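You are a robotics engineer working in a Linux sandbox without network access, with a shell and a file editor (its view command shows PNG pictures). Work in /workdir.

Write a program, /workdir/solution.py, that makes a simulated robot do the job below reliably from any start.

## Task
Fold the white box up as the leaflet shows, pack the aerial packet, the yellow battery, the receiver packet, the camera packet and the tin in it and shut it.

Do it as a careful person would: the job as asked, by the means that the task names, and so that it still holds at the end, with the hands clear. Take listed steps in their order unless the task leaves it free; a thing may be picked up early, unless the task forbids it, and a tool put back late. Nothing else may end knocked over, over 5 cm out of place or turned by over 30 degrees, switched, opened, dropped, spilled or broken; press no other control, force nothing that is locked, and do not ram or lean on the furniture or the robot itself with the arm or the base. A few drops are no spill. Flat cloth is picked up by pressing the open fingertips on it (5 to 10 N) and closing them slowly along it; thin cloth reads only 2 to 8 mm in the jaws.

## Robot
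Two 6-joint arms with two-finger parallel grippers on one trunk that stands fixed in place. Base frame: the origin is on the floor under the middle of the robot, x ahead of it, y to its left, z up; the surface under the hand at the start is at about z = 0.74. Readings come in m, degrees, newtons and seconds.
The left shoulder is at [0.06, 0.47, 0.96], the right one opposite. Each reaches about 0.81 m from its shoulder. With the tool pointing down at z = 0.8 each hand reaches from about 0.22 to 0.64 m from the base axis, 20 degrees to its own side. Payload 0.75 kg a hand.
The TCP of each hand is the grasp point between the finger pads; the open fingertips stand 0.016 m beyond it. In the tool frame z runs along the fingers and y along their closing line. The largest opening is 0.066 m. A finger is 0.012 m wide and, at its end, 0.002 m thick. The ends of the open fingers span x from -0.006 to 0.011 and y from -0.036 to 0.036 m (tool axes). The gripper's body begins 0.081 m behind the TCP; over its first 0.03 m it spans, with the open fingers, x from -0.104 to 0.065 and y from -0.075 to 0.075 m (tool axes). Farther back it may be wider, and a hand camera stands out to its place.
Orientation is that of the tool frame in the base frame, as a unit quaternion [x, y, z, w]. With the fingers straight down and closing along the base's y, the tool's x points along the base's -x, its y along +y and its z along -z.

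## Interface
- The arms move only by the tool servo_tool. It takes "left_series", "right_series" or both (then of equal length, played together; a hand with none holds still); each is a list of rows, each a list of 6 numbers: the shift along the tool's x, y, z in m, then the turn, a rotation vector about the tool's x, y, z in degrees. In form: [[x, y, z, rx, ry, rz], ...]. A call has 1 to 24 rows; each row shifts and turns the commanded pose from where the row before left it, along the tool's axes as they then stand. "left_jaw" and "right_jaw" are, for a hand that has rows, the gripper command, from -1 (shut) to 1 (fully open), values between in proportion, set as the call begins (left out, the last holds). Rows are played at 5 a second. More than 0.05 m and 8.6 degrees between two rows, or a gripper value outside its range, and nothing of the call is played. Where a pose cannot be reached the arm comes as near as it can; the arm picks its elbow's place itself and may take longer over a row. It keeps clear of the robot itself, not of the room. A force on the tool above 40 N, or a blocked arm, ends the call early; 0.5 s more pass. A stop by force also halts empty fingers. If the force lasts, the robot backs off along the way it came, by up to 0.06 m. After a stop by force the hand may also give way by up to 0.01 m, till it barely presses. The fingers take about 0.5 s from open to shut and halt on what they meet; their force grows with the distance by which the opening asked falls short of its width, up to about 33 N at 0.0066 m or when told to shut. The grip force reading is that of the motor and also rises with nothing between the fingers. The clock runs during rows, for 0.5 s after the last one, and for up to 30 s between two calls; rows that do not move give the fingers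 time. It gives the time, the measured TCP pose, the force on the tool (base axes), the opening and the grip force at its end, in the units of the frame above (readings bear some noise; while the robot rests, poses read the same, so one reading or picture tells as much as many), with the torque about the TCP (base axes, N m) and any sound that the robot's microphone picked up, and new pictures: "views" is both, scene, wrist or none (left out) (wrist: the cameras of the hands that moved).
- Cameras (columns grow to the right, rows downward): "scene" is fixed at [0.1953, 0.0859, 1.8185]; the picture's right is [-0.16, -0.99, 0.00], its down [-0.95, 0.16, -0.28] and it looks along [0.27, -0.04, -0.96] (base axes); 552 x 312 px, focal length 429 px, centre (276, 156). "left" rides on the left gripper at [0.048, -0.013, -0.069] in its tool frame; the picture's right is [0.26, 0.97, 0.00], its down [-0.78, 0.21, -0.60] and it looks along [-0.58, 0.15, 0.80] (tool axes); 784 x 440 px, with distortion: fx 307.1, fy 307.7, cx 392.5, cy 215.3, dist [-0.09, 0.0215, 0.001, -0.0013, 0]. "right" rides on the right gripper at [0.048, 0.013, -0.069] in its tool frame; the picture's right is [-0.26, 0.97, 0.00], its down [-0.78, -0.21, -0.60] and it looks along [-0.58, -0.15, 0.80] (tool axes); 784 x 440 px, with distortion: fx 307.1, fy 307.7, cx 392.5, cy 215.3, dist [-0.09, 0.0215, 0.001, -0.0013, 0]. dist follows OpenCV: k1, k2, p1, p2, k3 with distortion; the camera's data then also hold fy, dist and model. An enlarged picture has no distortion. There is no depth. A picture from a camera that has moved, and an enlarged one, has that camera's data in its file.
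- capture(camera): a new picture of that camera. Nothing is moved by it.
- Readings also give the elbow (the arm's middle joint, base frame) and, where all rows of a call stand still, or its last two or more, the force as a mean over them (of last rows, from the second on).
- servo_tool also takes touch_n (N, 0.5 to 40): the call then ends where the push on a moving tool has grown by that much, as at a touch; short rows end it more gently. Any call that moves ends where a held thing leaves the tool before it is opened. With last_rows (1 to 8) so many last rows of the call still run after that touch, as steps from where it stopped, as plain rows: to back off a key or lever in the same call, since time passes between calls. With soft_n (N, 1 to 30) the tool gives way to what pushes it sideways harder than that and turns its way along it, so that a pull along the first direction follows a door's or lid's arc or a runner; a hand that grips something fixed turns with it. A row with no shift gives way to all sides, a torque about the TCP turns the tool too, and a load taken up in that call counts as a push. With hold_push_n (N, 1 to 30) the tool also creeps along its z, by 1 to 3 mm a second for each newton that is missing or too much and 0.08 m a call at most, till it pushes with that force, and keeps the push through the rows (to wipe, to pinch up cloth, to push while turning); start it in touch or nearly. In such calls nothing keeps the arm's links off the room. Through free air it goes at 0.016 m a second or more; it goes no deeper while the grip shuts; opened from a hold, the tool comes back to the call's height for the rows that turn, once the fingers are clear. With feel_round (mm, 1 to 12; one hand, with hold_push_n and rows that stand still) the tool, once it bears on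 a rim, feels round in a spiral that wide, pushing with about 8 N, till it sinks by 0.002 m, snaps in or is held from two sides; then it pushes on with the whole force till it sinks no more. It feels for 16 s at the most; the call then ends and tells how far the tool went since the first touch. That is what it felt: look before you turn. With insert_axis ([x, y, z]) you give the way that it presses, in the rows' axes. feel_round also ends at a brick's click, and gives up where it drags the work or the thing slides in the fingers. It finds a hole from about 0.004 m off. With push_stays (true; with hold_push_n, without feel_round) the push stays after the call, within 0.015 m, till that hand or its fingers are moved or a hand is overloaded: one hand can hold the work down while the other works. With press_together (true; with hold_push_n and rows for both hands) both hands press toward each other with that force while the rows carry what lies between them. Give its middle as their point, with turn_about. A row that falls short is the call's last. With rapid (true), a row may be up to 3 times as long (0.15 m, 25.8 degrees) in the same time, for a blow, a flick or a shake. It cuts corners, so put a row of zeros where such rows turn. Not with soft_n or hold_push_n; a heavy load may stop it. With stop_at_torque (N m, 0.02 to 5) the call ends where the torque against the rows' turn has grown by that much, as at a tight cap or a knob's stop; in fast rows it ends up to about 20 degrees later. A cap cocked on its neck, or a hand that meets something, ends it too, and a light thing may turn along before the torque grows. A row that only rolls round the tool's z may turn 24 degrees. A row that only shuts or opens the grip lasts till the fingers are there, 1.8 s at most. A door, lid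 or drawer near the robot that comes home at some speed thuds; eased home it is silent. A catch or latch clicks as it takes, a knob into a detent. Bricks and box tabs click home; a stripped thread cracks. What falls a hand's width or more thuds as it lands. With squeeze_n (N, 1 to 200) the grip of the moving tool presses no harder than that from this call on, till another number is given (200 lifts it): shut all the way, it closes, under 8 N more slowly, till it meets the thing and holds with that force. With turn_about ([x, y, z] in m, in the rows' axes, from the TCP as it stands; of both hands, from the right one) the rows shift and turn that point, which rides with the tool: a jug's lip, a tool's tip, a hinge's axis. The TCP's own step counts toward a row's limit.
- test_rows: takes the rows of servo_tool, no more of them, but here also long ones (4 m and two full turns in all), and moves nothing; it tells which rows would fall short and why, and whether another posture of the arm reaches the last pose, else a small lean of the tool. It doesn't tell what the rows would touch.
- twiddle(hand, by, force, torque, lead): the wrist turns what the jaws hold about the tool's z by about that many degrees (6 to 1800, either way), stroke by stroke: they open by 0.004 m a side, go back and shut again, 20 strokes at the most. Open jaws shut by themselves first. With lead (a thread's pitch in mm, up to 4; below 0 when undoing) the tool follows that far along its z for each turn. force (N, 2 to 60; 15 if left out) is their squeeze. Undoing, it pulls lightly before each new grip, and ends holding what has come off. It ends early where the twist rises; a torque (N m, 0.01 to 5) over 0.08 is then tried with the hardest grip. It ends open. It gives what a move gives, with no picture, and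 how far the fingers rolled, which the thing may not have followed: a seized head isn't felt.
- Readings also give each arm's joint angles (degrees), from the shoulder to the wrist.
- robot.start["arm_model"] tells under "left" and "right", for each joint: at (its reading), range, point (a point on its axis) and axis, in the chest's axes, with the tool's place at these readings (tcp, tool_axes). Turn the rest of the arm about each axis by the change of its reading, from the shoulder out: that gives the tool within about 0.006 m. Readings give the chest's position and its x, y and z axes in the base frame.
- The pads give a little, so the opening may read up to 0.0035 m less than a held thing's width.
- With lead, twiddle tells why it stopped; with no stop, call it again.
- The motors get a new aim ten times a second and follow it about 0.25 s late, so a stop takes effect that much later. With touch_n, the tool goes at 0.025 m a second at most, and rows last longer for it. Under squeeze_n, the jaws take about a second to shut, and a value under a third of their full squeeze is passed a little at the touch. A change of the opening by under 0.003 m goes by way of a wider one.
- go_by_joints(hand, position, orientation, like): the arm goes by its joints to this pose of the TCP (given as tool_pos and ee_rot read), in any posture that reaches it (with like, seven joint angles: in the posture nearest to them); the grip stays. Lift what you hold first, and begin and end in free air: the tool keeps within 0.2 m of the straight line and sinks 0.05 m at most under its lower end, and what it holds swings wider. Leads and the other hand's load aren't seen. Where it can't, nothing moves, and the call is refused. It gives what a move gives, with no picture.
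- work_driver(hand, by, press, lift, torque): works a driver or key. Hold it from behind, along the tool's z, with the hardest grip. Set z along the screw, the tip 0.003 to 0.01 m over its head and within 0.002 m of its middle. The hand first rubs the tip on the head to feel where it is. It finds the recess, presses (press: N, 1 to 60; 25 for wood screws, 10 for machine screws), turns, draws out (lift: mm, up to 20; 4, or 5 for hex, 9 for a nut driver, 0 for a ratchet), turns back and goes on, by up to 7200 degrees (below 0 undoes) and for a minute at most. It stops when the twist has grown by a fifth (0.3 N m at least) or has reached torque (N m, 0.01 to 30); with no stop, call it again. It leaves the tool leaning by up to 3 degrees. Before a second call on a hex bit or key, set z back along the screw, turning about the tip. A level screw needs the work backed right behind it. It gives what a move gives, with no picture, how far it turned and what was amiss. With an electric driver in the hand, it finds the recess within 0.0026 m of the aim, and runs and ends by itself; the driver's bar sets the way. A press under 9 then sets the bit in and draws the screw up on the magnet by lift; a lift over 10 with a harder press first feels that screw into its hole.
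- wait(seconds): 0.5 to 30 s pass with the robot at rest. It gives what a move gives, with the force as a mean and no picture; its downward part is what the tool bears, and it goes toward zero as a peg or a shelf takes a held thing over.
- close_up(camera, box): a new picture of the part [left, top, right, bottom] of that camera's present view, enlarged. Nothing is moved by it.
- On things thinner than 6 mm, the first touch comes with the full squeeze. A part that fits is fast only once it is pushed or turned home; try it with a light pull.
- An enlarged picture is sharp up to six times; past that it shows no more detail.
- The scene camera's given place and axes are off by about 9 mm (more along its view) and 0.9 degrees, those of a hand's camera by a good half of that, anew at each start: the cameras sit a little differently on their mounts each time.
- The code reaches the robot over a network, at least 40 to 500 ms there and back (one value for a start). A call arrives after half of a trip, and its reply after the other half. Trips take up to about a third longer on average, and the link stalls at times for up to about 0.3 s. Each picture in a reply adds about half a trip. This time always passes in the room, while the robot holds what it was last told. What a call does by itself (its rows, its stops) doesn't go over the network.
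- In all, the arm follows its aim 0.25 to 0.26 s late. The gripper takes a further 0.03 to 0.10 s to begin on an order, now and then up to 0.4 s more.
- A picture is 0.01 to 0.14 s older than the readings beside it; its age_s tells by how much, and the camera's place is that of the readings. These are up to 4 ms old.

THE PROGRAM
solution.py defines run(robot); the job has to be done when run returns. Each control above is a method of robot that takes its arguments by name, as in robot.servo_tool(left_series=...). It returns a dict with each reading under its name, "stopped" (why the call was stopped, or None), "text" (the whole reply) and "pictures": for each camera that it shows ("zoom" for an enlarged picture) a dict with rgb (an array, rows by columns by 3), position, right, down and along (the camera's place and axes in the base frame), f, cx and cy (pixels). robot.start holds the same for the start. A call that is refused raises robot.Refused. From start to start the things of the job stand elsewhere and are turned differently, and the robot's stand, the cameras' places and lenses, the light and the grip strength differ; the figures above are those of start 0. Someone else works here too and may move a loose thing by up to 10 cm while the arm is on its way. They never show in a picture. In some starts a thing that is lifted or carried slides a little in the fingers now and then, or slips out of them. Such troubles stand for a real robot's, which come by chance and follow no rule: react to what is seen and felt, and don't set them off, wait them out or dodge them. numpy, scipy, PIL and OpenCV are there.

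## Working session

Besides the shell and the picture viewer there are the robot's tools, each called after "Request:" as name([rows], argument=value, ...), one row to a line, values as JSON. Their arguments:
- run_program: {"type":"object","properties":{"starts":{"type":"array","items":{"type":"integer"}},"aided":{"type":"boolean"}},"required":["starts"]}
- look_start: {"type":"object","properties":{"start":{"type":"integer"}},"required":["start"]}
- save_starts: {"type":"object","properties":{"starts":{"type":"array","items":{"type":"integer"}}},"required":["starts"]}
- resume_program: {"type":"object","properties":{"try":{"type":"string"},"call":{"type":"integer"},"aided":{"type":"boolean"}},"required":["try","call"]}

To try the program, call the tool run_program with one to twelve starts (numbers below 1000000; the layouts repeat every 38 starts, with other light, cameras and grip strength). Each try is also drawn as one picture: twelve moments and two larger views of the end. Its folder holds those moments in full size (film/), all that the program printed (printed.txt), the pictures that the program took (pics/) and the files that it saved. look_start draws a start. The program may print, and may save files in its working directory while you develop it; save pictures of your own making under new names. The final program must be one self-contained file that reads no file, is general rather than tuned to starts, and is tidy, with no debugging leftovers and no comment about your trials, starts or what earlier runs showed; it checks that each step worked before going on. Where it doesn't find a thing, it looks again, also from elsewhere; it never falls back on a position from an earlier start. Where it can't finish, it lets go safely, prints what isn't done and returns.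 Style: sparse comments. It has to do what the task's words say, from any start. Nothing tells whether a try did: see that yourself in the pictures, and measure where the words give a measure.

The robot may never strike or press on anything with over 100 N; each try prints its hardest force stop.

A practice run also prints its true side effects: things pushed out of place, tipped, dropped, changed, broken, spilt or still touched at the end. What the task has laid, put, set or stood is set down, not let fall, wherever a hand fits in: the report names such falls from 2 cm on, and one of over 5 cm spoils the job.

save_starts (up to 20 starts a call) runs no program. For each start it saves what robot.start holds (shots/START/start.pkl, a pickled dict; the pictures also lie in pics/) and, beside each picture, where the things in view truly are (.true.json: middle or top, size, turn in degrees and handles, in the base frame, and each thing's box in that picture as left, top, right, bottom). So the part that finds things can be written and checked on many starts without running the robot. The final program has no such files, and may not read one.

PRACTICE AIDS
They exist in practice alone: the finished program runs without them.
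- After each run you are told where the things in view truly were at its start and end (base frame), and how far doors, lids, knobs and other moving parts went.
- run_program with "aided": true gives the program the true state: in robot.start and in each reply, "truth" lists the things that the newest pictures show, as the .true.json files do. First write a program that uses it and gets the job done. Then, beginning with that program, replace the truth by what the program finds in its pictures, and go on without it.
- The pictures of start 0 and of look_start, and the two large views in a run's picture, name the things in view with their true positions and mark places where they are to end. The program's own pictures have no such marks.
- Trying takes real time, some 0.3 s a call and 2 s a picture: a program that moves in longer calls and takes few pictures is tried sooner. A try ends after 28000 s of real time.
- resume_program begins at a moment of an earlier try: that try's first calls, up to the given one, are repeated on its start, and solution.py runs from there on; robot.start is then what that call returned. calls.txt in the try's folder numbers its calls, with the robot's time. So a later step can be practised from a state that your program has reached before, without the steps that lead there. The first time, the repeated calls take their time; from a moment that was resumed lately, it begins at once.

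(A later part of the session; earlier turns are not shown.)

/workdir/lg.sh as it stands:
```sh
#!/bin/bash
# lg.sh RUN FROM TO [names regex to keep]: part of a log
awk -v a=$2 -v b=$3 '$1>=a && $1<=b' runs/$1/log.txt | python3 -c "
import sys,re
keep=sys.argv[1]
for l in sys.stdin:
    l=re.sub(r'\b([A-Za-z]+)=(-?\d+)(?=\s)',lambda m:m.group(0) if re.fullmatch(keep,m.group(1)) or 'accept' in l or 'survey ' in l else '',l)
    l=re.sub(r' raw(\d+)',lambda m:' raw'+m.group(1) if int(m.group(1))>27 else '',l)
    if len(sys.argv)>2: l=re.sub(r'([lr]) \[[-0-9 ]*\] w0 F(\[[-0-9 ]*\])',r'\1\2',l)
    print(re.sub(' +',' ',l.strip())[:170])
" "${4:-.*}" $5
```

```bash
cd /workdir && cat core.py box.py
```

```text
import itertools
import math
import numpy as np
import cv2
from scipy.optimize import least_squares
from scipy.spatial.transform import Rotation

TABLE = 0.74
SIGN = {'left': -1.0, 'right': 1.0}
SHOULDER = {'left': np.array([0.06, 0.47, 0.96]), 'right': np.array([0.06, -0.47, 0.96])}
LIMITS = np.array([[-175, 175], [-104, 70], [2, 178], [-175, 175], [-105, 126], [-175, 175]], float)
UPPER, FORE, WRIST = np.array([0.0595, 0.0, 0.3]), 0.3, 0.1997
TIP = np.array([0.003, 0.0, 0.016])
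OPEN = 66


class Trouble(Exception):
    pass


# ---------------------------------------------------------------- geometry

def sin(a):
    return math.sin(math.radians(a))


def cos(a):
    return math.cos(math.radians(a))


def ry(a):
    return np.array([[cos(a), 0, sin(a)], [0, 1, 0], [-sin(a), 0, cos(a)]])


def rz(a):
    return np.array([[cos(a), -sin(a), 0], [sin(a), cos(a), 0], [0, 0, 1]])


def rexp(v):
    return cv2.Rodrigues(np.asarray(v, float))[0]


def rlog(R):
    return Rotation.from_matrix(R).as_rotvec()


def unit(v):
    v = np.asarray(v, float)
    return v / np.linalg.norm(v)


def wrap(a):
    return (a + 180) % 360 - 180


def azimuth(v):
    return math.degrees(math.atan2(v[1], v[0]))


def frame(z, x):
    z = unit(z)
    x = unit(x - z * np.dot(x, z))
    return np.column_stack([x, np.cross(z, x), z])


def pointing(toward, tilt):
    """A tool that points down and, by tilt, toward an azimuth; it closes across that, with its camera below."""
    return rz(toward) @ ry(180 - tilt)


def links(side, q):
    s = SIGN[side]
    R = rz(s * q[0]) @ ry(q[1])
    elbow = SHOULDER[side] + R @ UPPER
    R = R @ ry(q[2])
    wrist = elbow + FORE * R[:, 2]
    R = R @ rz(s * q[3]) @ ry(q[4]) @ rz(s * q[5])
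    return elbow, wrist, wrist + WRIST * R[:, 2], R


def forward(side, q):
    return links(side, q)[2:]


def inverse(side, pose, near=None):
    p, R = pose[:2]
    s = SIGN[side]
    w = p - WRIST * R[:, 2] - SHOULDER[side]
    a, off = math.hypot(UPPER[0], UPPER[2]), math.atan2(UPPER[0], UPPER[2])
    d = np.linalg.norm(w)
    if d > a + FORE - 0.002 or d < 0.1:
        return None
    q0 = math.degrees(math.atan2(w[1], w[0]))
    q1 = math.degrees(math.atan2(math.hypot(w[0], w[1]), w[2]) - math.acos((d * d + a * a - FORE ** 2) / (2 * a * d)) - off)
    q2 = math.degrees(math.acos((d * d - a * a - FORE ** 2) / (2 * a * FORE)) + off)
    M = (rz(q0) @ ry(q1 + q2)).T @ R
    q3 = math.degrees(math.atan2(M[1, 2], M[0, 2]))
    q4 = math.degrees(math.acos(min(1.0, max(-1.0, M[2, 2]))))
    q5 = math.degrees(math.atan2(M[2, 1], -M[2, 0]))
    q = np.array([s * q0, q1, q2, s * q3, q4, s * q5])
    if near is None:
        return q
    both = [q, q * [1, 1, 1, 1, -1, 1] + [0, 0, 0, 180, 0, 180]]
    both = [near + wrap(c - near) for c in both]
    return min(both, key=lambda c: abs(c - near)[3:].sum())


def jacobian(side, q):
    p, R = forward(side, q)
    J = np.zeros((6, 6))
    for i, e in enumerate(np.eye(6)):
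        p1, R1 = forward(side, q + 0.01 * e)
        J[:, i] = np.r_[p1 - p, rlog(R1 @ R.T)] / math.radians(0.01)
    return J


def blend(a, b, t):
    return a[0] + t * (b[0] - a[0]), a[1] @ rexp(t * rlog(a[1].T @ b[1]))


def gap(a, b):
    return np.linalg.norm(a[0] - b[0]), math.degrees(np.linalg.norm(rlog(a[1].T @ b[1])))


def hull(side, pose, width):
    """Balls (x, y, z, radius) that cover a hand and its forearm."""
    balls = [(0, y, -0.098, 0.03) for y in (-0.046, 0, 0.046)]
    balls += [(-0.076, 0, -0.105, 0.033), (-0.04, 0, -0.11, 0.026), (0.05, 0.013 * SIGN[side], -0.075, 0.018),
              (0, 0, -0.14, 0.042), (0, 0, -0.2, 0.05)]
    for s in (-1, 1):
        balls += [(0.002, s * (width / 2 + y), z, r) for y, z, r in
                  ((0.001, 0.011, 0.006), (0.002, -0.002, 0.008), (0.004, -0.02, 0.011), (0.007, -0.045, 0.016), (0.009, -0.07, 0.021))]
    balls = np.array(balls)
    balls[:, :3] = balls[:, :3] @ pose[1].T + pose[0]
    q = inverse(side, pose)
    if q is None:
        return balls
    elbow, wrist = links(side, q)[:2]
    return np.vstack([balls] + [np.r_[wrist + t * (elbow - wrist), 0.045] for t in (0.2, 0.4, 0.6)])


def clearance(a, b):
    return (np.linalg.norm(a[:, None, :3] - b[None, :, :3], axis=2) - a[:, None, 3] - b[None, :, 3]).min()


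# ---------------------------------------------------------------- arms

REST = {side: (np.array([0.36, -0.27 * s, 0.95]), np.diag([-1.0, 1, -1])) for side, s in SIGN.items()}


class Arm:
    """One arm: its readings, its commanded pose and a model of the give and play in its joints."""

    STIFFNESS = np.array([140.0, 265.0, 230.0, 40.0, 54.0, 20.0])
    FRICTION = np.array([0.5, 4.0, 1.8, 0.15, 0.2, 0.2])

    def __init__(self, side, reading):
        self.side = side
        self.offset, self.heading = np.zeros(6), np.zeros(6)
        self.read(reading)
        self.halt()

    def read(self, r):
        s = self.side
        self.told = np.array(r[s + '_tool_pos']), Rotation.from_quat(r[s + '_ee_rot']).as_matrix()
        self.joints = np.delete(np.array(r[s + '_joint angles'], float), 2)
        self.force, self.moment = np.array(r[s + '_ft_force']), np.array(r[s + '_moment'])
        self.width = r[s + '_width']

    @property
    def q(self):
        return self.joints + self.offset

    @property
    def pose(self):
        return forward(self.side, self.q)

    def halt(self):
        self.command, self.goal, self.load = self.told, self.pose, np.zeros(3)

    def correct(self, offset):
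        """Takes on new joint offsets; the goal stays the place that the arm was sent to."""
        q = inverse(self.side, self.goal, self.q)
        self.goal = forward(self.side, (self.q if q is None else q) + offset - self.offset)
        self.offset = offset

    def levers(self, q, point=TIP):
        """The joints' torques for each newton at a point of the tool."""
        J = jacobian(self.side, q)
        return J[:3].T + np.cross(J[3:].T, forward(self.side, q)[1] @ point)

    def feel(self, point=TIP):
        """The force on a point of the tool, trusting most the joints that have least friction."""
        torques = jacobian(self.side, self.joints).T @ np.r_[self.force, self.moment]
        return np.linalg.lstsq(self.levers(self.joints, point) / self.FRICTION[:, None], torques / self.FRICTION, rcond=None)[0]

    def lag(self, q, heading):
        """Where the joints come to rest relative to their command."""
        elbow, wrist, tcp, _ = links(self.side, q)
        out = rz(SIGN[self.side] * q[0])[:, 0]
        r1, r2, r3 = (elbow - SHOULDER[self.side]) @ out, (wrist - elbow) @ out, (tcp - wrist) @ out
        load1, load2 = 2.07 * r1 + 1.26 * r2 + 0.44 * r3, 1.26 * r2 + 0.44 * r3
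        rising = np.array([-0.13, 0.6 * load1 - 0.3, -0.2, 0, -0.2, 0])
        falling = np.array([0.2, 3.2 * load1 - 0.3, 0.15 + 1.5 * load2, 0, 0.2, 0])
        lag = np.where(heading > 0, rising, np.where(heading < 0, falling, (rising + falling) / 2))
        if abs(q[4]) < 10:
            lag[4] = 0
        return lag

    def aim(self, q, heading, load=None):
        give = 0 if load is None else np.degrees(self.levers(q) @ load / self.STIFFNESS)
        return forward(self.side, q - self.offset - self.lag(q, heading) + give)

    def anchor(self):
        """After a move through free air the readings tell where the command stands."""
        self.command = self.aim(self.q, self.heading)

    def commands(self, steps):
        """For each wanted pose and push: a command that takes up the play (or None), and the command that gets there."""
        last = inverse(self.side, self.goal, self.q)
        last = self.q if last is None else last
        out, q = [], last if self.load.any() else self.q
        for p, R, load in steps:
            want = inverse(self.side, (p, R), last)
            if want is None:
                raise Trouble('a pose is out of reach')
            moves = abs(want - q) > 0.08
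            heading = np.where(moves, np.sign(want - q), self.heading)
            turned = (heading != self.heading)[1:3].any()
            out.append((self.aim(last, heading, self.load) if turned else None, self.aim(want, heading, load)))
            q, last, self.heading, self.load = np.where(moves, want, q), want, heading, load
        return out


class Rig:
    """Both arms behind one move call."""

    def __init__(self, robot):
        self.robot = robot
        self.arms = {s: Arm(s, robot.start) for s in SIGN}
        self.clicks = 0

    def take(self, reply):
        for arm in self.arms.values():
            arm.read(reply)
        self.clicks += sum(line.count('click') for line in reply['text'].split('\n') if 'heard' in line)
        return reply

    def other(self, arm):
        return next(a for a in self.arms.values() if a is not arm)

    def halt(self):
        for arm in self.arms.values():
            arm.halt()

    def wait(self, seconds):
        self.take(self.robot.wait(seconds=seconds))

    def jump(self, arm, pose):
        q = inverse(arm.side, pose)
        if q is None:
            raise Trouble('a pose is out of reach')
        aim = arm.aim(q, np.zeros(6))
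        try:
            reply = self.take(self.robot.go_by_joints(hand=arm.side, position=aim[0].tolist(), like=np.insert(q, 2, 0).tolist(),
                                                      orientation=Rotation.from_matrix(aim[1]).as_quat().tolist()))
        except self.robot.Refused:
            stop = self.move({arm: [forward(arm.side, between) for between in np.linspace(arm.q, q, 12)[1:]]})
            if stop:
                raise Trouble(stop) from None
            return
        if reply['stopped']:
            self.halt()
            raise Trouble(reply['stopped'])
        arm.command, arm.goal, arm.heading, arm.load = aim, pose[:2], np.zeros(6), np.zeros(3)

    def room(self, arm, poses):
        """The least distance from the other hand on a way by joints through these poses."""
        other = self.other(arm)
        still = hull(other.side, other.pose, other.width)
        stops = [arm.q] + [inverse(arm.side, pose) for pose in poses]
        if any(q is None for q in stops):
            return -1
        return min(clearance(hull(arm.side, forward(arm.side, q), arm.width), still)
                   for a, b in zip(stops, stops[1:]) for q in np.linspace(a, b, 12))

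    def travel(self, arm, pose):
        """Goes through free air to a pose, round the other hand if need be."""
        aside = np.array([0, -0.13 * SIGN[arm.side], 0.03])
        out, back = (arm.goal[0] + aside, arm.goal[1]), (pose[0] + aside, pose[1])
        ways = [[pose], [out, back, pose], [out, REST[arm.side], back, pose], [REST[arm.side], pose]]
        enough = min(0.025, self.room(arm, [arm.pose]), -1 if inverse(arm.side, pose) is None else self.apart(arm, pose)) - 0.003
        for stop in next((w for w in ways if self.room(arm, w) >= enough), max(ways, key=lambda w: self.room(arm, w))):
            self.jump(arm, stop)

    def apart(self, arm, pose):
        other = self.other(arm)
        return clearance(hull(arm.side, pose, arm.width), hull(other.side, other.pose, other.width))

    def move(self, paths, step=0.035, turn=7.0, jaws=None, rest=0, free=True, **options):
        """Leads each arm through its poses, which may end with a force to exert. Returns why it was stopped, or None."""
        paths = {a: [(*p, np.zeros(3))[:3] for p in (path if isinstance(path, list) else [path])] for a, path in paths.items()}
        fine = {a: [] for a in paths}
        at = {a: (*a.goal, a.load) for a in paths}
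        for k in range(max(len(p) for p in paths.values())):
            to = {a: p[min(k, len(p) - 1)] for a, p in paths.items()}
            sizes = [np.r_[gap(at[a], to[a]), np.linalg.norm(to[a][2] - at[a][2])] / (step, turn, 5) for a in paths]
            n = max(1, math.ceil(np.max(sizes) - 1e-6))
            for a in paths:
                fine[a] += [(*blend(at[a], to[a], t), (1 - t) * at[a][2] + t * to[a][2]) for t in np.arange(1, n + 1) / n]
            at = to
        planned = {a: a.commands(fine[a]) for a in paths}
        series = {a: [a.command] for a in paths}
        for k in range(len(next(iter(fine.values())))):
            if any(planned[a][k][0] is not None for a in paths):
                self.extend(series, {a: planned[a][k][0] or series[a][-1] for a in paths})
            self.extend(series, {a: planned[a][k][1] for a in paths})
        rows = {a: [[float(v) for v in np.r_[u[1].T @ (w[0] - u[0]), np.degrees(rlog(u[1].T @ w[1]))]]
                    for u, w in zip(s, s[1:])] + [[0.0] * 6] * rest for a, s in series.items()}
        for a, width in (jaws or {}).items():
            options[a.side + '_jaw'] = float(np.clip(2 * width / OPEN - 1, -1, 1))
        for i in range(0, len(next(iter(rows.values()))), 24):
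            chunk = {a.side + '_series': r[i:i + 24] for a, r in rows.items()}
            reply = self.take(self.robot.servo_tool(**chunk, **options))
            short = 'out of reach' in reply['text']
            if reply['stopped'] or short:
                for a in self.arms.values() if reply['stopped'] else paths:
                    a.halt()
                return reply['stopped'] or [line for line in reply['text'].split('\n') if 'out of reach' in line][0]
        for a in paths:
            a.command, a.goal = series[a][-1], at[a][:2]
            if free and not a.load.any():
                a.anchor()
        return None

    @staticmethod
    def extend(series, to):
        n = max(1, *(math.ceil(max(np.divide(gap(s[-1], to[a]), (0.049, 8.4)))) for a, s in series.items()))
        for a, s in series.items():
            last = s[-1]
            s += [blend(last, to[a], (i + 1) / n) for i in range(n)]
from core import *

# ---------------------------------------------------------------- the box
# Its frame: origin under the middle of the floor, y toward the lid, z up; millimetres.

CARD = 3.0
X, Y, Z = np.eye(3)


def both(half):
    return half + [(-x, y) for x, y in half[::-1]]


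def blank():
    """Each panel: its parent, a point of its crease, its outward direction and its outline in the flat."""
    panels = {
        'floor': (None, None, None, both([(101.5, -81.7), (101.5, 81.6)])),
        'front': ('floor', (0, -81.7), -Y, both([(103.1, -81.7), (103.1, -129.6)])),
        'rim': ('front', (0, -129.6), -Y, both([(99, -129.6), (98.6, -136.5)])),
        'inner': ('rim', (0, -136.5), -Y, both([(98.6, -136.5), (96, -182.7), (73.4, -182.7), (71.5, -185.6),
                                                (40.5, -185.6), (38.7, -182.7)])),
        'back': ('floor', (0, 81.6), Y, both([(101.9, 81.6), (101.9, 129.6)])),
        'lid': ('back', (0, 129.6), Y, both([(97.9, 129.6), (97.9, 282.6)])),
        'flap': ('lid', (0, 282.6), Y, both([(92.7, 282.6), (80.8, 322.8)]))}
    for s, name in ((-1, 'near'), (1, 'far')):
        for part, parent, crease, out, outline in (
                ('side', 'floor', (101.5, 0), s * X, [(101.5, -78.3), (149.7, -78.3), (149.7, 78.3), (101.5, 78.3)]),
                ('front ear', name + ' side', (0, -78.3), -Y,
                 [(105.1, -78.3), (105.1, -138.4), (138, -138.4), (147.8, -118.5), (147.8, -78.3)]),
                ('back ear', name + ' side', (0, 78.3), Y,
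                 [(105.1, 78.3), (105.1, 133.7), (138, 133.7), (147.8, 113.6), (147.8, 78.3)]),
                ('wing', 'lid', (97.1, 0), s * X, [(97.1, 136.6), (105.6, 138), (113.1, 142.6), (120.8, 151.2),
                                                  (129.1, 164.1), (137.4, 180.1), (137.4, 260.8), (97.1, 276.6)])):
            panels[name + ' ' + part] = (parent, (s * crease[0], crease[1]), out, [(s * x, y) for x, y in outline])
    return panels


PANELS = blank()


def spin(axis, angle):
    return rexp(unit(axis) * math.radians(angle))


def panel_frame(name, angles):
    """Turn and shift that take a panel from the flat blank to its folded place."""
    parent, crease, out, _ = PANELS[name]
    if parent is None:
        return np.eye(3), np.zeros(3)
    R, p = panel_frame(parent, angles)
    Q = spin(np.cross(out, Z), angles[name])
    pivot = np.array([*crease, CARD / 2])
    return R @ Q, p + R @ (pivot - Q @ pivot)
```

```bash
cd /workdir && cat dev.py cfg.py; grep -n "lock the front" runs/058_start2/log.txt runs/058_start12/log.txt runs/058_start26/log.txt
```

```text
from main import *
import pickle,os,hashlib,traceback,time,copy
np.set_printoptions(precision=1,suppress=True,linewidth=200)
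CFG=dict(stop=None,first=None,true_angles=False,verbose=1)
exec(open('/workdir/cfg.py').read())
def I(v): return '['+' '.join(f'{x:.0f}' for x in np.ravel(v))+']'
def short(k): return ''.join(w[0] for w in k.split()).upper() if ' ' in k else k
class Spy:
    def __init__(s,robot):
        s.robot,s.Refused,s.start=robot,robot.Refused,robot.start; s.n=0; s.last=robot.start; s.t=robot.start['t']; s.truth=robot.start.get('truth') or []; s.log=open('log.txt','w'); s.shots=[]; s.job=None; s.fmax=0
    def say(s,*a,loud=False):
        line=f'{s.n:4d} '+' '.join(str(x) for x in a); s.log.write(line+'\n'); s.log.flush()
        if loud and (MOCK or 'FAILED' in line or 'DONE' in line): print(line)
    def __getattr__(s,name):
        def call(**k):
            try: r=getattr(s.robot,name)(**k)
            except s.Refused as e:
                s.n+=1; s.say('REFUSED',name,str(e)[:150],loud=True); raise
            s.n+=1
            if 't' in r: s.last=r; s.t=r['t']
            if r.get('truth'): s.truth=r['truth']
            if r.get('stopped'): s.say('!!',r['stopped'][:100],loud='left the tool' not in r['stopped'])
            for l in r['text'].split('\n'):
                if 'heard' in l or 'out of reach' in l: s.say('>>',l[:140],loud=True)
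            return r
        return call
    def names(s):
        flip=s.job.bench.world.mirror[1,1]<0
        TN={'front':'front wall','rim':'wall top','inner':'inner wall','back':'back wall','lid':'lid','flap':'lid flap'}
        for a,b in (('near','right' if flip else 'left'),('far','left' if flip else 'right')):
            for c,d in (('side','side'),('front ear','front ear'),('back ear','back ear'),('wing','lid wing')): TN[a+' '+c]=b+' '+d
        return TN
    def angles(s):
        now={t['name'][10:]:t['now'] for t in s.truth if 'now' in t}
        return {k:now[v] for k,v in s.names().items() if v in now}
    def box(s):
        for t in s.truth:
            if t['name']=='white box': return np.array([t['centre'][0]*1000,t['centre'][1]*1000,(t['yaw']+90)%180-90])
    def key(s): return '/workdir/ck/'+hashlib.md5(repr([round(s.last['t'],1),np.round(s.last['left_tool_pos'],3).tolist(),np.round(s.last['right_tool_pos'],3).tolist()]).encode()).hexdigest()[:12]+'.pkl'
    def save(s,what):
        j=s.job; b=j.bench; w=b.world; b.rig.wait(0.5)
        st=dict(n=s.n,stage=s.stage,world={k:v for k,v in vars(w).items() if k not in('rig','things')},things={k:(t.name,t.centre,t.yaw,t.size) for k,t in w.things.items()},
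            bench={k:(v.side if isinstance(v,Arm) else v) for k,v in vars(b).items() if k not in('rig','world')},arms={k:vars(a) for k,a in b.rig.arms.items()},
            job={k:v for k,v in vars(j).items() if k not in ('bench','packer','angles')})
        pickle.dump(st,open(s.key(),'wb')); s.say('CK',what,f't={s.t:.0f}'); pickle.dump(s.shots,open('shots.pkl','wb'))
    def load(s):
        st=pickle.load(open(s.key(),'rb')); j=s.job; b=j.bench; w=b.world; s.n=st['n']
        w.angles.update(st['world'].pop('angles')); vars(w).update(st['world']); w.things.update({k:Thing(*t) for k,t in st['things'].items()})
        vars(b).update(st['bench']); b.holder=b.rig.arms.get(b.holder); vars(j).update(st['job'])
        for k,a in b.rig.arms.items(): vars(a).update(st['arms'][k])
        return st['stage']
SPY=None
def after(cls,name):
    def deco(f):
        old=getattr(cls,name)
        def new(self,*a,**k):
            r=old(self,*a,**k); f(self,r,*a,**k); return r
        setattr(cls,name,new)
    return deco
def before(cls,name):
    def deco(f):
        old=getattr(cls,name)
        def new(self,*a,**k):
            f(self,*a,**k); return old(self,*a,**k)
        setattr(cls,name,new)
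    return deco
def angs(d): return ' '.join(f'{short(k)}={v:.0f}' for k,v in d.items() if abs(v)>0.5)
@after(Bench,'shoot')
def _(b,v,arm):
    w=b.world; caller=[f.name for f in traceback.extract_stack()[:-2] if f.name not in('new','<lambda>')][-3:]
    SPY.shots.append(copy.deepcopy(dict(n=SPY.n,side=v.side,joints=v.joints,width=v.width,balls=v.balls,caller=caller,world={k:x for k,x in vars(w).items() if k not in('rig','things')},truth=SPY.truth,angles=SPY.angles(),box=SPY.box())))
    SPY.say('shot',v.side[0],'/'.join(caller),'true',angs(SPY.angles()))
@after(World,'fit')
def _(w,f,view,*a,**k):
    if CFG['verbose']>1: SPY.say(f'  fit {f.share:.2f} {f.count}')
@after(World,'accept')
def _(w,r,f):
    T=SPY.angles(); tb=SPY.box()
    SPY.say(f'  accept {f.share:.2f} {f.count} place',w.place,'err',w.place-tb if tb is not None else '',' '.join(f'{short(k)}={w.angles[k]:.0f}'+(f'({T[k]:.0f})' if k in T else '') for k in f.free))
@after(Bench,'track')
def _(b,r,*a,**k):
    if not r: SPY.say('  TRACK FAILED',loud=True)
@after(Bench,'survey')
def _(b,r,end,target,options=None,share=0):
    T=SPY.angles(); w=b.world; names=list(options[0]) if options else []
    SPY.say('survey',' '.join(f'{short(k)}={w.angles[k]:.0f}'+(f'({T[k]:.0f})' if k in T else '') for k in names),'<<<'*any(abs(w.angles[k]-T.get(k,w.angles[k]))>4 for k in names))
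    if CFG['true_angles']: w.angles.update(T)
@before(World,'scan')
def _(w,view,options): SPY.shots[-1]['options']=options
@before(Bench,'slide')
def _(b,goal): SPY.say('slide',b.world.place,'->',goal)
@after(Bench,'hold')
def _(b,r,arm,*a,**k): SPY.say('hold',arm.side[0],I(b.where(arm)),'down',round(b.down),I(b.felt(arm)))
@after(Bench,'move')
def _(b,r,paths,*a,**k):
    if CFG['verbose']: SPY.say('   ',' | '.join(f"{x.side[0]} {I(b.where(x))} w{1000*x.width:.0f} F{I(b.felt(x))} raw{np.linalg.norm(x.force):.0f}" for x in b.rig.arms.values() if x in paths or x is b.holder),angs(SPY.angles()))
@after(Lever,'pry')
def _(l,r,*a): SPY.say('pry',l.name,a,r,f'turned {l.turned:.0f} push {l.push:.0f}',angs(SPY.angles()),loud=not r)
@after(Packer,'note')
def _(p,seen,view):
    T={t['name']:t for t in SPY.truth}
    SPY.say('  things',' | '.join(f"{k[:3]} {I(t.centre[:2])}{t.yaw:.0f}"+(f" e{I(t.centre[:2]-1000*np.array(T[k]['centre'][:2]))}{wrap(2*(t.yaw-T[k]['yaw']))/2:.0f}" if k in T else '')+'*'*int(t.size[1]<t.size[2]) for k,t in seen.items()))
@after(Packer,'transfer')
def _(p,r,name,*a,**k): SPY.say('transfer',name,r,I(p.world.to_box(p.things[name].centre)),loud=True)
@before(Job,'ensure')
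def _(j,done,*a,**k):
    if not done(): SPY.save('ensure')
@before(Packer,'pack_one')
def _(p,*a,**k): SPY.save('pack_one')
@after(Roll,'latch')
def _(l,r): SPY.say('latch',r,angs(SPY.angles()),loud=True)
@after(Packer,'lower')
def _(p,r,arm,pose): SPY.say('  lower',r,'miss',I(1000*(arm.pose[0]-pose[0])),'F',I(arm.feel()),f'w{1000*arm.width:.0f} at',I(1000*pose[0]))
@before(Packer,'draw_near')
def _(p,name): SPY.save('draw_near '+name)
_print=print
def print(*a):
    if a and str(a[0]).startswith('Trying'): SPY.say(*a)
    if MOCK or not str(a[0]).startswith('Trying'): _print(*a)
def run(robot):
    global SPY
    SPY=spy=Spy(robot); spy.job=job=Job(spy); steps=job.steps(); i=0
    if robot.start['t']>0.5: i=spy.load()
    if CFG['first'] is not None: i=CFG['first']
    try:
        for spy.stage in range(i,len(steps) if CFG['stop'] is None else CFG['stop']):
            spy.say('==',steps[spy.stage][0],f't={spy.t:.0f}',loud=True)
            if spy.stage: spy.save('stage')
            steps[spy.stage][1]()
        spy.stage+=1; spy.save('end'); spy.say('DONE',f't={spy.t:.0f}',loud=True)
    except Exception as e:
        spy.say('FAILED',repr(e),' < '.join(f'{f.name}:{f.lineno}' for f in traceback.extract_tb(e.__traceback__)[::-1] if f.name not in('new','<lambda>')),loud=True)
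        if MOCK and not isinstance(e,Trouble): raise
    pickle.dump(spy.shots,open('shots.pkl','wb'))
    job.bench.retreat(); job.bench.park(*job.bench.rig.arms.values())
MOCK=False
CFG.update(stop=None,true_angles=False)
runs/058_start2/log.txt:324: 396 == lock the front wall t=706
runs/058_start12/log.txt:295: 364 == lock the front wall t=602
runs/058_start26/log.txt:320: 408 == lock the front wall t=577
```

```bash
cd /workdir && ./lg.sh 058_start2 396 450 'front|rim|inner|NS|FS|NFE|FFE' h | tail -48; echo; ./lg.sh 058_start26 430 460 'front|rim|inner|NS|FS|NFE|FFE' h | head -30
```

```text
405 l[-5 5 17] NS=82 NFE=90 FS=83 FFE=86
406 l[-4 1 21] NS=82 NFE=90 FS=83 FFE=86
406 hold l [0 44 7] down 15 [-4 1 21]
408 l[-3 1 21] | r [-0 -156 114] w66 F[-4 -2 -1] NS=82 FS=83 FFE=86
409 l[-3 2 21] | r [0 -155 36] w66 F[0 1 0] NFE=90 FS=83 FFE=86
411 shot r stand_up/get_under/look true NFE=90 FS=83 FFE=86
411 accept 1.00 45 place [409. -66.7 0.4] err [-0. 8.3 1.4] front=-0(0) rim=0(-0) inner=0(0)
412 l[-3 1 21] | r [-0 -153 10] w66 F[2 -0 2] NFE=90 FS=83 FFE=86
413 l[-3 1 21] | r [-1 -154 8] w66 F[1 1 2] NFE=90 FS=83 FFE=86
414 l[-4 2 20] | r [-0 -154 6] w66 F[-4 -3 0] NFE=90 FS=83 FFE=86
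415 l[-3 2 21] | r [-1 -154 5] w66 F[-4 -2 2] NFE=90 FS=83 FFE=86
416 l[-5 9 19] | r [-1 -149 4] w66 F[-6 -15 6] NFE=90 FS=83 FFE=86
417 l[-4 10 21] | r [-1 -149 4] w66 F[-2 -13 -2] NFE=90 FS=83 FFE=86
418 l[-5 11 20] | r [-1 -149 10] w66 F[-2 -12 -2] front=3 rim=1 NFE=90 FS=83 FFE=86
419 l[-3 9 20] | r [-0 -148 17] w66 F[-1 -13 -2] front=4 rim=4 inner=4 NFE=90 FS=83 FFE=86
420 l[-4 9 21] | r [-1 -147 24] w66 F[-1 -12 -1] front=5 rim=7 inner=7 NFE=90 FS=83 FFE=86
421 l[-3 9 21] | r [-0 -145 31] w66 F[-1 -13 -2] front=6 rim=10 inner=10 NFE=90 FS=83 FFE=86
422 l[-2 4 18] | r [-5 -128 41] w66 F[-1 -1 -3] front=1 rim=-1 inner=-1 NFE=90 FS=83 FFE=86
422 pry front (13, 35) False turned 15 push 10 front=1 rim=-1 inner=-1 NFE=90 FS=83 FFE=86
423 l[-1 -2 21] | r [-2 -156 51] w66 F[0 -1 -2] front=1 rim=-1 inner=-1 NFE=90 FS=83 FFE=86
425 shot r stand_up/get_under/look true front=1 rim=-1 inner=-1 NFE=90 FS=83 FFE=86
425 accept 1.00 46 place [408.6 -66.9 0.4] err [-1.4 8.1 1.4] front=-0(1) rim=2(-1) inner=-1(-1)
426 l[-1 -2 19] | r [1 -154 13] w66 F[1 0 1] front=1 rim=-1 inner=-1 NFE=90 FS=83 FFE=86
427 l[-2 -2 21] | r [-1 -155 8] w66 F[-0 -1 1] front=1 rim=-1 inner=-1 NFE=90 FS=83 FFE=86
428 l[-2 -1 20] | r [0 -154 6] w66 F[-4 -2 1] front=1 rim=-1 inner=-1 NFE=90 FS=83 FFE=86
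429 l[-1 -3 20] | r [0 -154 5] w66 F[1 0 1] front=1 rim=-1 inner=-1 NFE=90 FS=83 FFE=86
430 l[-2 6 20] | r [-1 -149 4] w66 F[-8 -15 9] front=1 rim=-1 inner=-1 NFE=90 FS=83 FFE=86
431 l[-4 8 23] | r [-1 -149 4] w66 F[-4 -13 -2] front=1 rim=-1 inner=-1 NFE=90 FS=83 FFE=86
432 l[-3 7 23] | r [-2 -149 8] w66 F[-2 -14 -4] front=3 NFE=90 FS=83 FFE=86
433 l[-1 7 23] | r [-1 -149 15] w66 F[-3 -14 -2] front=3 rim=4 inner=3 NFE=90 FS=83 FFE=86
434 l[-1 6 22] | r [-1 -146 23] w66 F[-3 -15 -3] front=4 rim=8 inner=7 NFE=90 FS=83 FFE=86
435 l[-2 7 21] | r [-0 -143 31] w66 F[-3 -15 0] front=4 rim=13 inner=12 NFE=90 FS=83 FFE=86
436 l[-3 7 20] | r [-4 -124 42] w66 F[-1 0 -3] front=1 rim=-1 NFE=90 FS=83 FFE=86
436 pry front (15, 35) False turned 15 push 12 front=1 rim=-1 NFE=90 FS=83 FFE=86
437 l[-1 -2 20] | r [-1 -156 53] w66 F[-0 0 -3] front=1 rim=-1 NFE=90 FS=83 FFE=86
439 shot r stand_up/get_under/look true front=1 rim=-1 NFE=90 FS=83 FFE=86
439 accept 1.00 46 place [408.8 -66.6 0.5] err [-2.2 8.4 1.5] front=0(1) rim=3(-1) inner=-2(-0)
440 l[-1 -2 20] | r [1 -154 12] w66 F[1 -0 2] front=1 rim=-1 NFE=90 FS=83 FFE=86
441 l[-1 -1 19] | r [-0 -154 8] w66 F[1 -0 2] front=1 rim=-1 NFE=90 FS=83 FFE=86
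442 l[1 -6 23] | r [-0 -154 6] w66 F[0 -0 1] front=1 rim=-1 NFE=90 FS=83 FFE=86
443 l[0 -4 20] | r [-1 -155 4] w66 F[-0 -0 2] front=1 rim=-1 NFE=90 FS=83 FFE=86
444 l[0 1 21] | r [-0 -149 4] w66 F[-7 -15 8] front=1 rim=-1 NFE=90 FS=83 FFE=86
445 l[-1 6 24] | r [0 -148 4] w66 F[-1 -12 -2] front=1 rim=-1 NFE=90 FS=83 FFE=86
446 l[-1 6 23] | r [0 -148 9] w66 F[-1 -12 -3] front=3 rim=1 NFE=90 FS=83 FFE=86
447 l[-2 4 21] | r [1 -148 16] w66 F[0 -10 -1] front=4 rim=3 inner=3 NFE=90 FS=83 FFE=86
448 l[-2 6 22] | r [1 -146 25] w66 F[-0 -11 -2] front=6 rim=6 inner=6 NFE=90 FS=83 FFE=86
449 l[-1 5 23] | r [0 -144 31] w66 F[-1 -11 -2] front=8 rim=9 inner=8 NFE=90 FS=83 FFE=86
450 l[-1 5 22] | r [1 -141 38] w66 F[-0 -12 -1] front=9 rim=12 inner=11 NFE=90 FS=83 FFE=86

430 l[-1 3 20] | r [0 -153 6] w66 F[-5 -5 6] NS=82 NFE=86 FFE=86
431 l[-1 1 20] | r [-0 -153 5] w66 F[-8 -6 11] NS=82 NFE=86 FFE=86
432 l[-1 8 22] | r [0 -150 6] w66 F[-1 -12 -3] NS=82 NFE=86 FFE=86
433 l[-3 9 23] | r [0 -150 6] w66 F[-1 -13 -4] front=1 NS=82 NFE=86 FFE=86
434 l[0 9 23] | r [0 -150 11] w66 F[-1 -13 -4] front=3 NS=82 NFE=86 FFE=86
435 l[-0 9 23] | r [-0 -149 18] w66 F[-1 -13 -4] front=4 rim=4 inner=3 NS=82 NFE=86 FFE=86
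436 l[-1 7 21] | r [-0 -148 25] w66 F[-1 -12 -2] front=5 rim=7 inner=6 NS=82 NFE=86 FFE=86
437 l[-1 9 22] | r [0 -145 32] w66 F[-2 -14 -2] front=5 rim=11 inner=10 NS=82 NFE=86 FFE=86
438 l[-1 7 22] | r [-2 -130 43] w66 F[-0 -1 -3] front=1 rim=-1 inner=-1 NS=82 NFE=86 FFE=86
438 pry front (13, 35) False turned 15 push 10 front=1 rim=-1 inner=-1 NS=82 NFE=86 FFE=86
439 l[-0 1 20] | r [-1 -156 56] w66 F[0 -0 -3] front=1 rim=-1 inner=-1 NS=82 NFE=86 FFE=86
441 shot r stand_up/get_under/look true front=1 rim=-1 inner=-1 NS=82 NFE=86 FFE=86
441 accept 0.92 45 place [373.5 -68.7 0.7] err [ 2.5 -0.7 -1.3] front=1(1) rim=-0(-1) inner=-0(-1)
442 l[-1 1 21] | r [0 -154 13] w66 F[-1 -0 3] front=1 rim=-1 inner=-1 NS=82 NFE=86 FFE=86
443 l[-1 2 21] | r [1 -154 8] w66 F[1 1 3] front=1 rim=-1 inner=-1 NS=82 NFE=86 FFE=86
444 l[-2 3 20] | r [0 -154 7] w66 F[0 -0 1] front=1 rim=-1 inner=-1 NS=82 NFE=86 FFE=86
445 l[-0 1 20] | r [1 -154 5] w66 F[-0 -2 9] front=1 rim=-1 inner=-1 NS=82 NFE=86 FFE=86
446 l[-1 6 23] | r [1 -149 6] w66 F[-5 -14 9] front=1 rim=-1 inner=-1 NS=82 NFE=86 FFE=86
447 l[-1 9 24] | r [1 -149 6] w66 F[-1 -14 -3] front=1 rim=-1 inner=-1 NS=82 NFE=86 FFE=86
448 l[-2 9 19] | r [1 -149 10] w66 F[0 -14 -4] front=3 NS=82 NFE=86 FFE=86
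449 l[-1 9 20] | r [2 -149 16] w66 F[-2 -14 -1] front=3 rim=3 inner=3 NS=82 NFE=86 FFE=86
450 l[-2 9 21] | r [1 -147 24] w66 F[-1 -14 -3] front=3 rim=8 inner=7 NS=82 NFE=86 FFE=86
451 l[-0 9 21] | r [1 -144 31] w66 F[-2 -16 -1] front=4 rim=12 inner=12 NS=82 NFE=86 FFE=86
452 l[0 7 20] | r [-4 -129 41] w66 F[-0 -1 -3] front=1 rim=-1 inner=-1 NS=82 NFE=86 FFE=86
452 pry front (15, 35) False turned 15 push 11 front=1 rim=-1 inner=-1 NS=82 NFE=86 FFE=86
453 l[0 3 22] | r [-1 -157 52] w66 F[-0 -0 -3] front=1 rim=-1 inner=-1 NS=82 NFE=86 FFE=86
455 shot r stand_up/get_under/look true front=1 rim=-1 inner=-1 NS=82 NFE=86 FFE=86
455 accept 0.94 45 place [373.5 -69.5 0.8] err [ 2.5 -1.5 -1.2] front=1(1) rim=-0(-1) inner=-0(-1)
456 l[1 1 21] | r [1 -153 13] w66 F[1 2 3] front=1 rim=-1 inner=-1 NS=82 NFE=86 FFE=86
457 l[0 0 21] | r [1 -154 8] w66 F[-0 -1 1] front=1 rim=-1 inner=-1 NS=82 NFE=86 FFE=86
```

```bash
cd /workdir && grep -h "pry front" runs/058_start*/log.txt runs/057_start*/log.txt | awk '{print $4,$5,$6,$8,$10}' | sort | uniq -c | sort -k1,1nr | head -30; for s in 2 26 12; do echo == $s; n=$(grep -n "pry front.*True" runs/058_start$s/log.txt | head -1 | awk '{print $2}'); ./lg.sh 058_start$s $n $((n+32)) 'front|rim|inner|NS|FS|NFE|FFE' h | tail -30; done
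```

```text
      3 (15, 35) False 15 12
      2 (13, 35) False 15 10
      2 (13, 35) False 18 9
      2 (13, 35) False 19 11
      2 (13, 35) False 24 13
      2 (13, 35) False 25 12
      2 (13, 35) False 25 13
      1 (11, 35) False 20 11
      1 (11, 35) False 29 12
      1 (11, 35) False 29 14
      1 (11, 35) False 30 13
      1 (11, 35) False 30 14
      1 (13, 35) False 21 14
      1 (13, 35) False 24 11
      1 (13, 35) False 26 11
      1 (13, 35) False 28 13
      1 (13, 35) False 29 15
      1 (13, 35) False 30 14
      1 (13, 35) False 30 15
      1 (13, 35) False 30 17
      1 (15, 35) False 10 13
      1 (15, 35) False 15 11
      1 (15, 35) False 19 12
      1 (15, 35) False 21 13
      1 (17, 35) False 22 18
== 2
797 l [5 47 6] w0 F[-1 0 21] | r [-1 -78 6] w10 F[3 5 6]
798 l [5 47 6] w0 F[-0 2 22] | r [-3 -79 2] w21 F[0 2 -1]
799 l [6 47 7] w0 F[-1 4 21] | r [0 -73 26] w21 F[-1 -3 -3]
800 l [7 49 6] w0 F[-2 6 23] | r [3 -77 26] w9 F[-7 -15 13]
801 l [7 49 6] w0 F[-2 7 25] | r [3 -78 25] w9 F[-4 -6 5]
802 l [7 49 6] w0 F[-2 3 23] | r [3 -77 24] w9 F[4 2 -2]
803 l [7 49 6] w0 F[-1 3 22] | r [4 -78 23] w9 F[-2 -5 2]
804 l [7 49 6] w0 F[-1 3 23] | r [3 -77 23] w8 F[5 2 -1]
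805 l [7 49 6] w0 F[0 2 21] | r [3 -77 23] w9 F[5 4 -3]
806 l [7 48 7] w0 F[1 1 21] | r [-1 -78 4] w10 F[5 6 6]
807 l [7 48 7] w0 F[0 3 21] | r [-4 -80 3] w21 F[-3 -0 -1]
807 latch False
808 l [7 48 7] w0 F[0 2 22] | r [-1 -70 3] w23 F[-4 -4 -1]
809 l [7 48 7] w0 F[0 1 22] | r [-0 -67 4] w32 F[-3 -3 1]
810 l [3 43 11] w0 F[-1 2 22] | r [-6 -70 76] w32 F[-0 4 -9]
811 !! stopped (right hand): the arm was blocked; the commanded pose is now the measured one
811 Trying again: stopped (right hand): the arm was blocked; the commanded pose is now the measured one
814 !! stopped (right hand): the arm was blocked; the commanded pose is now the measured one
814 Trying again: stopped (right hand): the arm was blocked; the commanded pose is now the measured one
816 r [18 -81 155] w66 F[-0 1 -2]
818 shot r survey/<genexpr>/top_view true
818 TRACK FAILED
821 shot r survey/<genexpr>/top_view true
821 TRACK FAILED
825 shot r attempt/find_box/wide_view true
825 accept 0.45 119 place [ 393.4 -117.8 51.4] err [0.4 8.2 1.4]
828 shot r insist/survey/top_view true
828 accept 0.32 79 place [ 394.5 -116.1 51.7] err [1.5 9.9 1.7] front=55(54) rim=45(34) inner=51(76)
828 survey front=55(54) rim=45(34) inner=51(76) <<<
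828 FAILED Trouble('it would not stay') ensure:1860 < front:1891 < run:2059
== 26
800 l [1 42 8] w0 F[1 1 24] | r [4 -77 27] w9 F[4 3 -4]
801 l [1 42 8] w0 F[1 0 21] | r [1 -77 15] w9 F[1 3 9]
802 l [1 42 8] w0 F[1 0 24] | r [0 -78 12] w20 F[-0 1 2]
803 l [1 42 8] w0 F[-0 3 25] | r [0 -72 27] w21 F[-0 -2 -5]
804 l [2 43 8] w0 F[0 4 24] | r [2 -76 27] w8 F[-9 -14 9]
805 l [2 43 8] w0 F[-0 4 24] | r [1 -77 27] w9 F[-3 -5 -2]
806 l [1 42 8] w0 F[-1 1 24] | r [2 -76 27] w8 F[3 1 -1]
807 l [2 43 8] w0 F[-0 2 24] | r [2 -77 27] w9 F[-3 -4 -4]
808 l [1 42 8] w0 F[1 2 23] | r [2 -77 27] w8 F[2 3 -1]
809 l [1 42 8] w0 F[-0 3 24] | r [1 -77 27] w9 F[2 3 -5]
810 l [1 42 8] w0 F[1 1 23] | r [0 -77 12] w9 F[2 4 8]
811 l [1 42 8] w0 F[0 2 24] | r [-2 -79 8] w21 F[-1 1 -1]
812 l [1 42 8] w0 F[-0 2 24] | r [0 -72 27] w21 F[-1 -1 -5]
813 l [2 43 8] w0 F[1 4 25] | r [2 -77 27] w8 F[-8 -13 9]
814 l [1 43 7] w0 F[1 3 26] | r [2 -77 27] w9 F[-3 -3 -3]
815 l [1 43 7] w0 F[1 2 23] | r [1 -76 26] w8 F[3 2 -0]
816 l [1 43 7] w0 F[1 4 25] | r [1 -77 27] w9 F[-3 -4 -3]
817 l [1 43 7] w0 F[2 2 25] | r [2 -76 27] w8 F[3 2 -1]
818 l [1 43 7] w0 F[1 3 24] | r [2 -76 27] w9 F[2 3 -5]
819 l [1 43 7] w0 F[2 1 23] | r [-1 -76 11] w9 F[3 6 8]
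820 l [1 43 7] w0 F[1 1 23] | r [-4 -79 4] w21 F[0 3 -1]
820 latch False
821 l [2 43 7] w0 F[1 2 23] | r [0 -71 11] w21 F[-6 -7 3]
822 l [2 43 7] w0 F[1 2 23] | r [-0 -66 16] w33 F[1 4 0]
823 l [1 43 7] w0 F[0 4 25] | r [2 -72 106] w32 F[-0 -1 -3]
825 l [1 43 7] w0 F[0 3 24] | r [15 -70 175] w66 F[-0 -0 -3]
827 shot r survey/<genexpr>/top_view true
827 accept 0.50 92 place [400.7 -56.7 2.6] err [ 0.7 -1.7 -0.4] front=53(53) rim=47 inner=53(73)
827 survey front=53(53) rim=47 inner=53(73) <<<
827 FAILED Trouble('it would not stay') ensure:1860 < front:1891 < run:2059
== 12
801 r [-2 -127 104] w0 F[4 0 -3]
802 r [2 -83 47] w0 F[-3 -3 3]
803 l [0 174 54] w66 F[2 -1 -0]
804 l [-1 126 50] w66 F[-3 4 5] | r [-0 -84 41] w0 F[1 1 2]
805 l [-2 111 53] w66 F[-2 4 3] | r [0 -85 41] w0 F[3 1 -1]
806 l [-4 97 58] w66 F[-3 4 2] | r [-1 -83 42] w0 F[1 -1 -4]
807 l [-3 87 62] w66 F[-4 8 3] | r [-1 -83 42] w0 F[3 -4 -1]
808 l [-3 76 64] w66 F[-4 10 3] | r [-1 -83 42] w0 F[2 -6 -0]
809 l [-2 64 60] w66 F[-1 8 -1] | r [-1 -84 42] w0 F[1 -6 0]
810 l [-2 56 52] w66 F[-3 10 3] | r [-1 -84 42] w0 F[1 -5 -1]
811 l [-2 61 55] w66 F[2 -3 -1] | r [-2 -84 42] w0 F[1 -0 -2]
812 r [-1 -81 109] w36 F[-4 -2 3]
813 l [0 60 53] w66 F[-2 3 1] | r [-1 -92 76] w36 F[1 0 3]
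814 l [-2 58 53] w66 F[-3 7 1] | r [-1 -85 68] w36 F[-3 -3 3]
815 l [-2 58 52] w66 F[-3 8 1] | r [-1 -78 62] w36 F[-3 -5 3]
816 l [-3 56 53] w66 F[-4 10 3] | r [-1 -75 60] w36 F[-3 -8 4]
817 l [-1 58 52] w66 F[-3 15 4] | r [-1 -72 57] w35 F[-6 -17 8]
818 l [1 57 52] w66 F[-7 18 5] | r [0 -71 49] w35 F[-3 -15 5]
819 l [2 56 50] w66 F[-6 18 4] | r [0 -71 41] w35 F[-3 -12 5]
820 l [1 58 48] w66 F[-2 4 6] | r [-2 -80 37] w36 F[4 1 -4]
821 r [1 -99 106] w36 F[-0 -1 -2]
822 r [-4 -60 46] w0 F[0 -2 8]
823 l [-0 71 120] w66 F[-1 1 -2]
824 r [-1 -54 120] w0 F[1 1 -4]
827 r [11 -32 190] w66 F[-3 -4 -1]
829 shot r survey/<genexpr>/top_view true
829 accept 0.63 78 place [412. -63.2 -1.5] err [-4. -0.2 0.5] back=89 lid=94(95) flap=88(85)
829 survey back=89 lid=94(95) flap=88(85)
830 CK end
830 DONE
```

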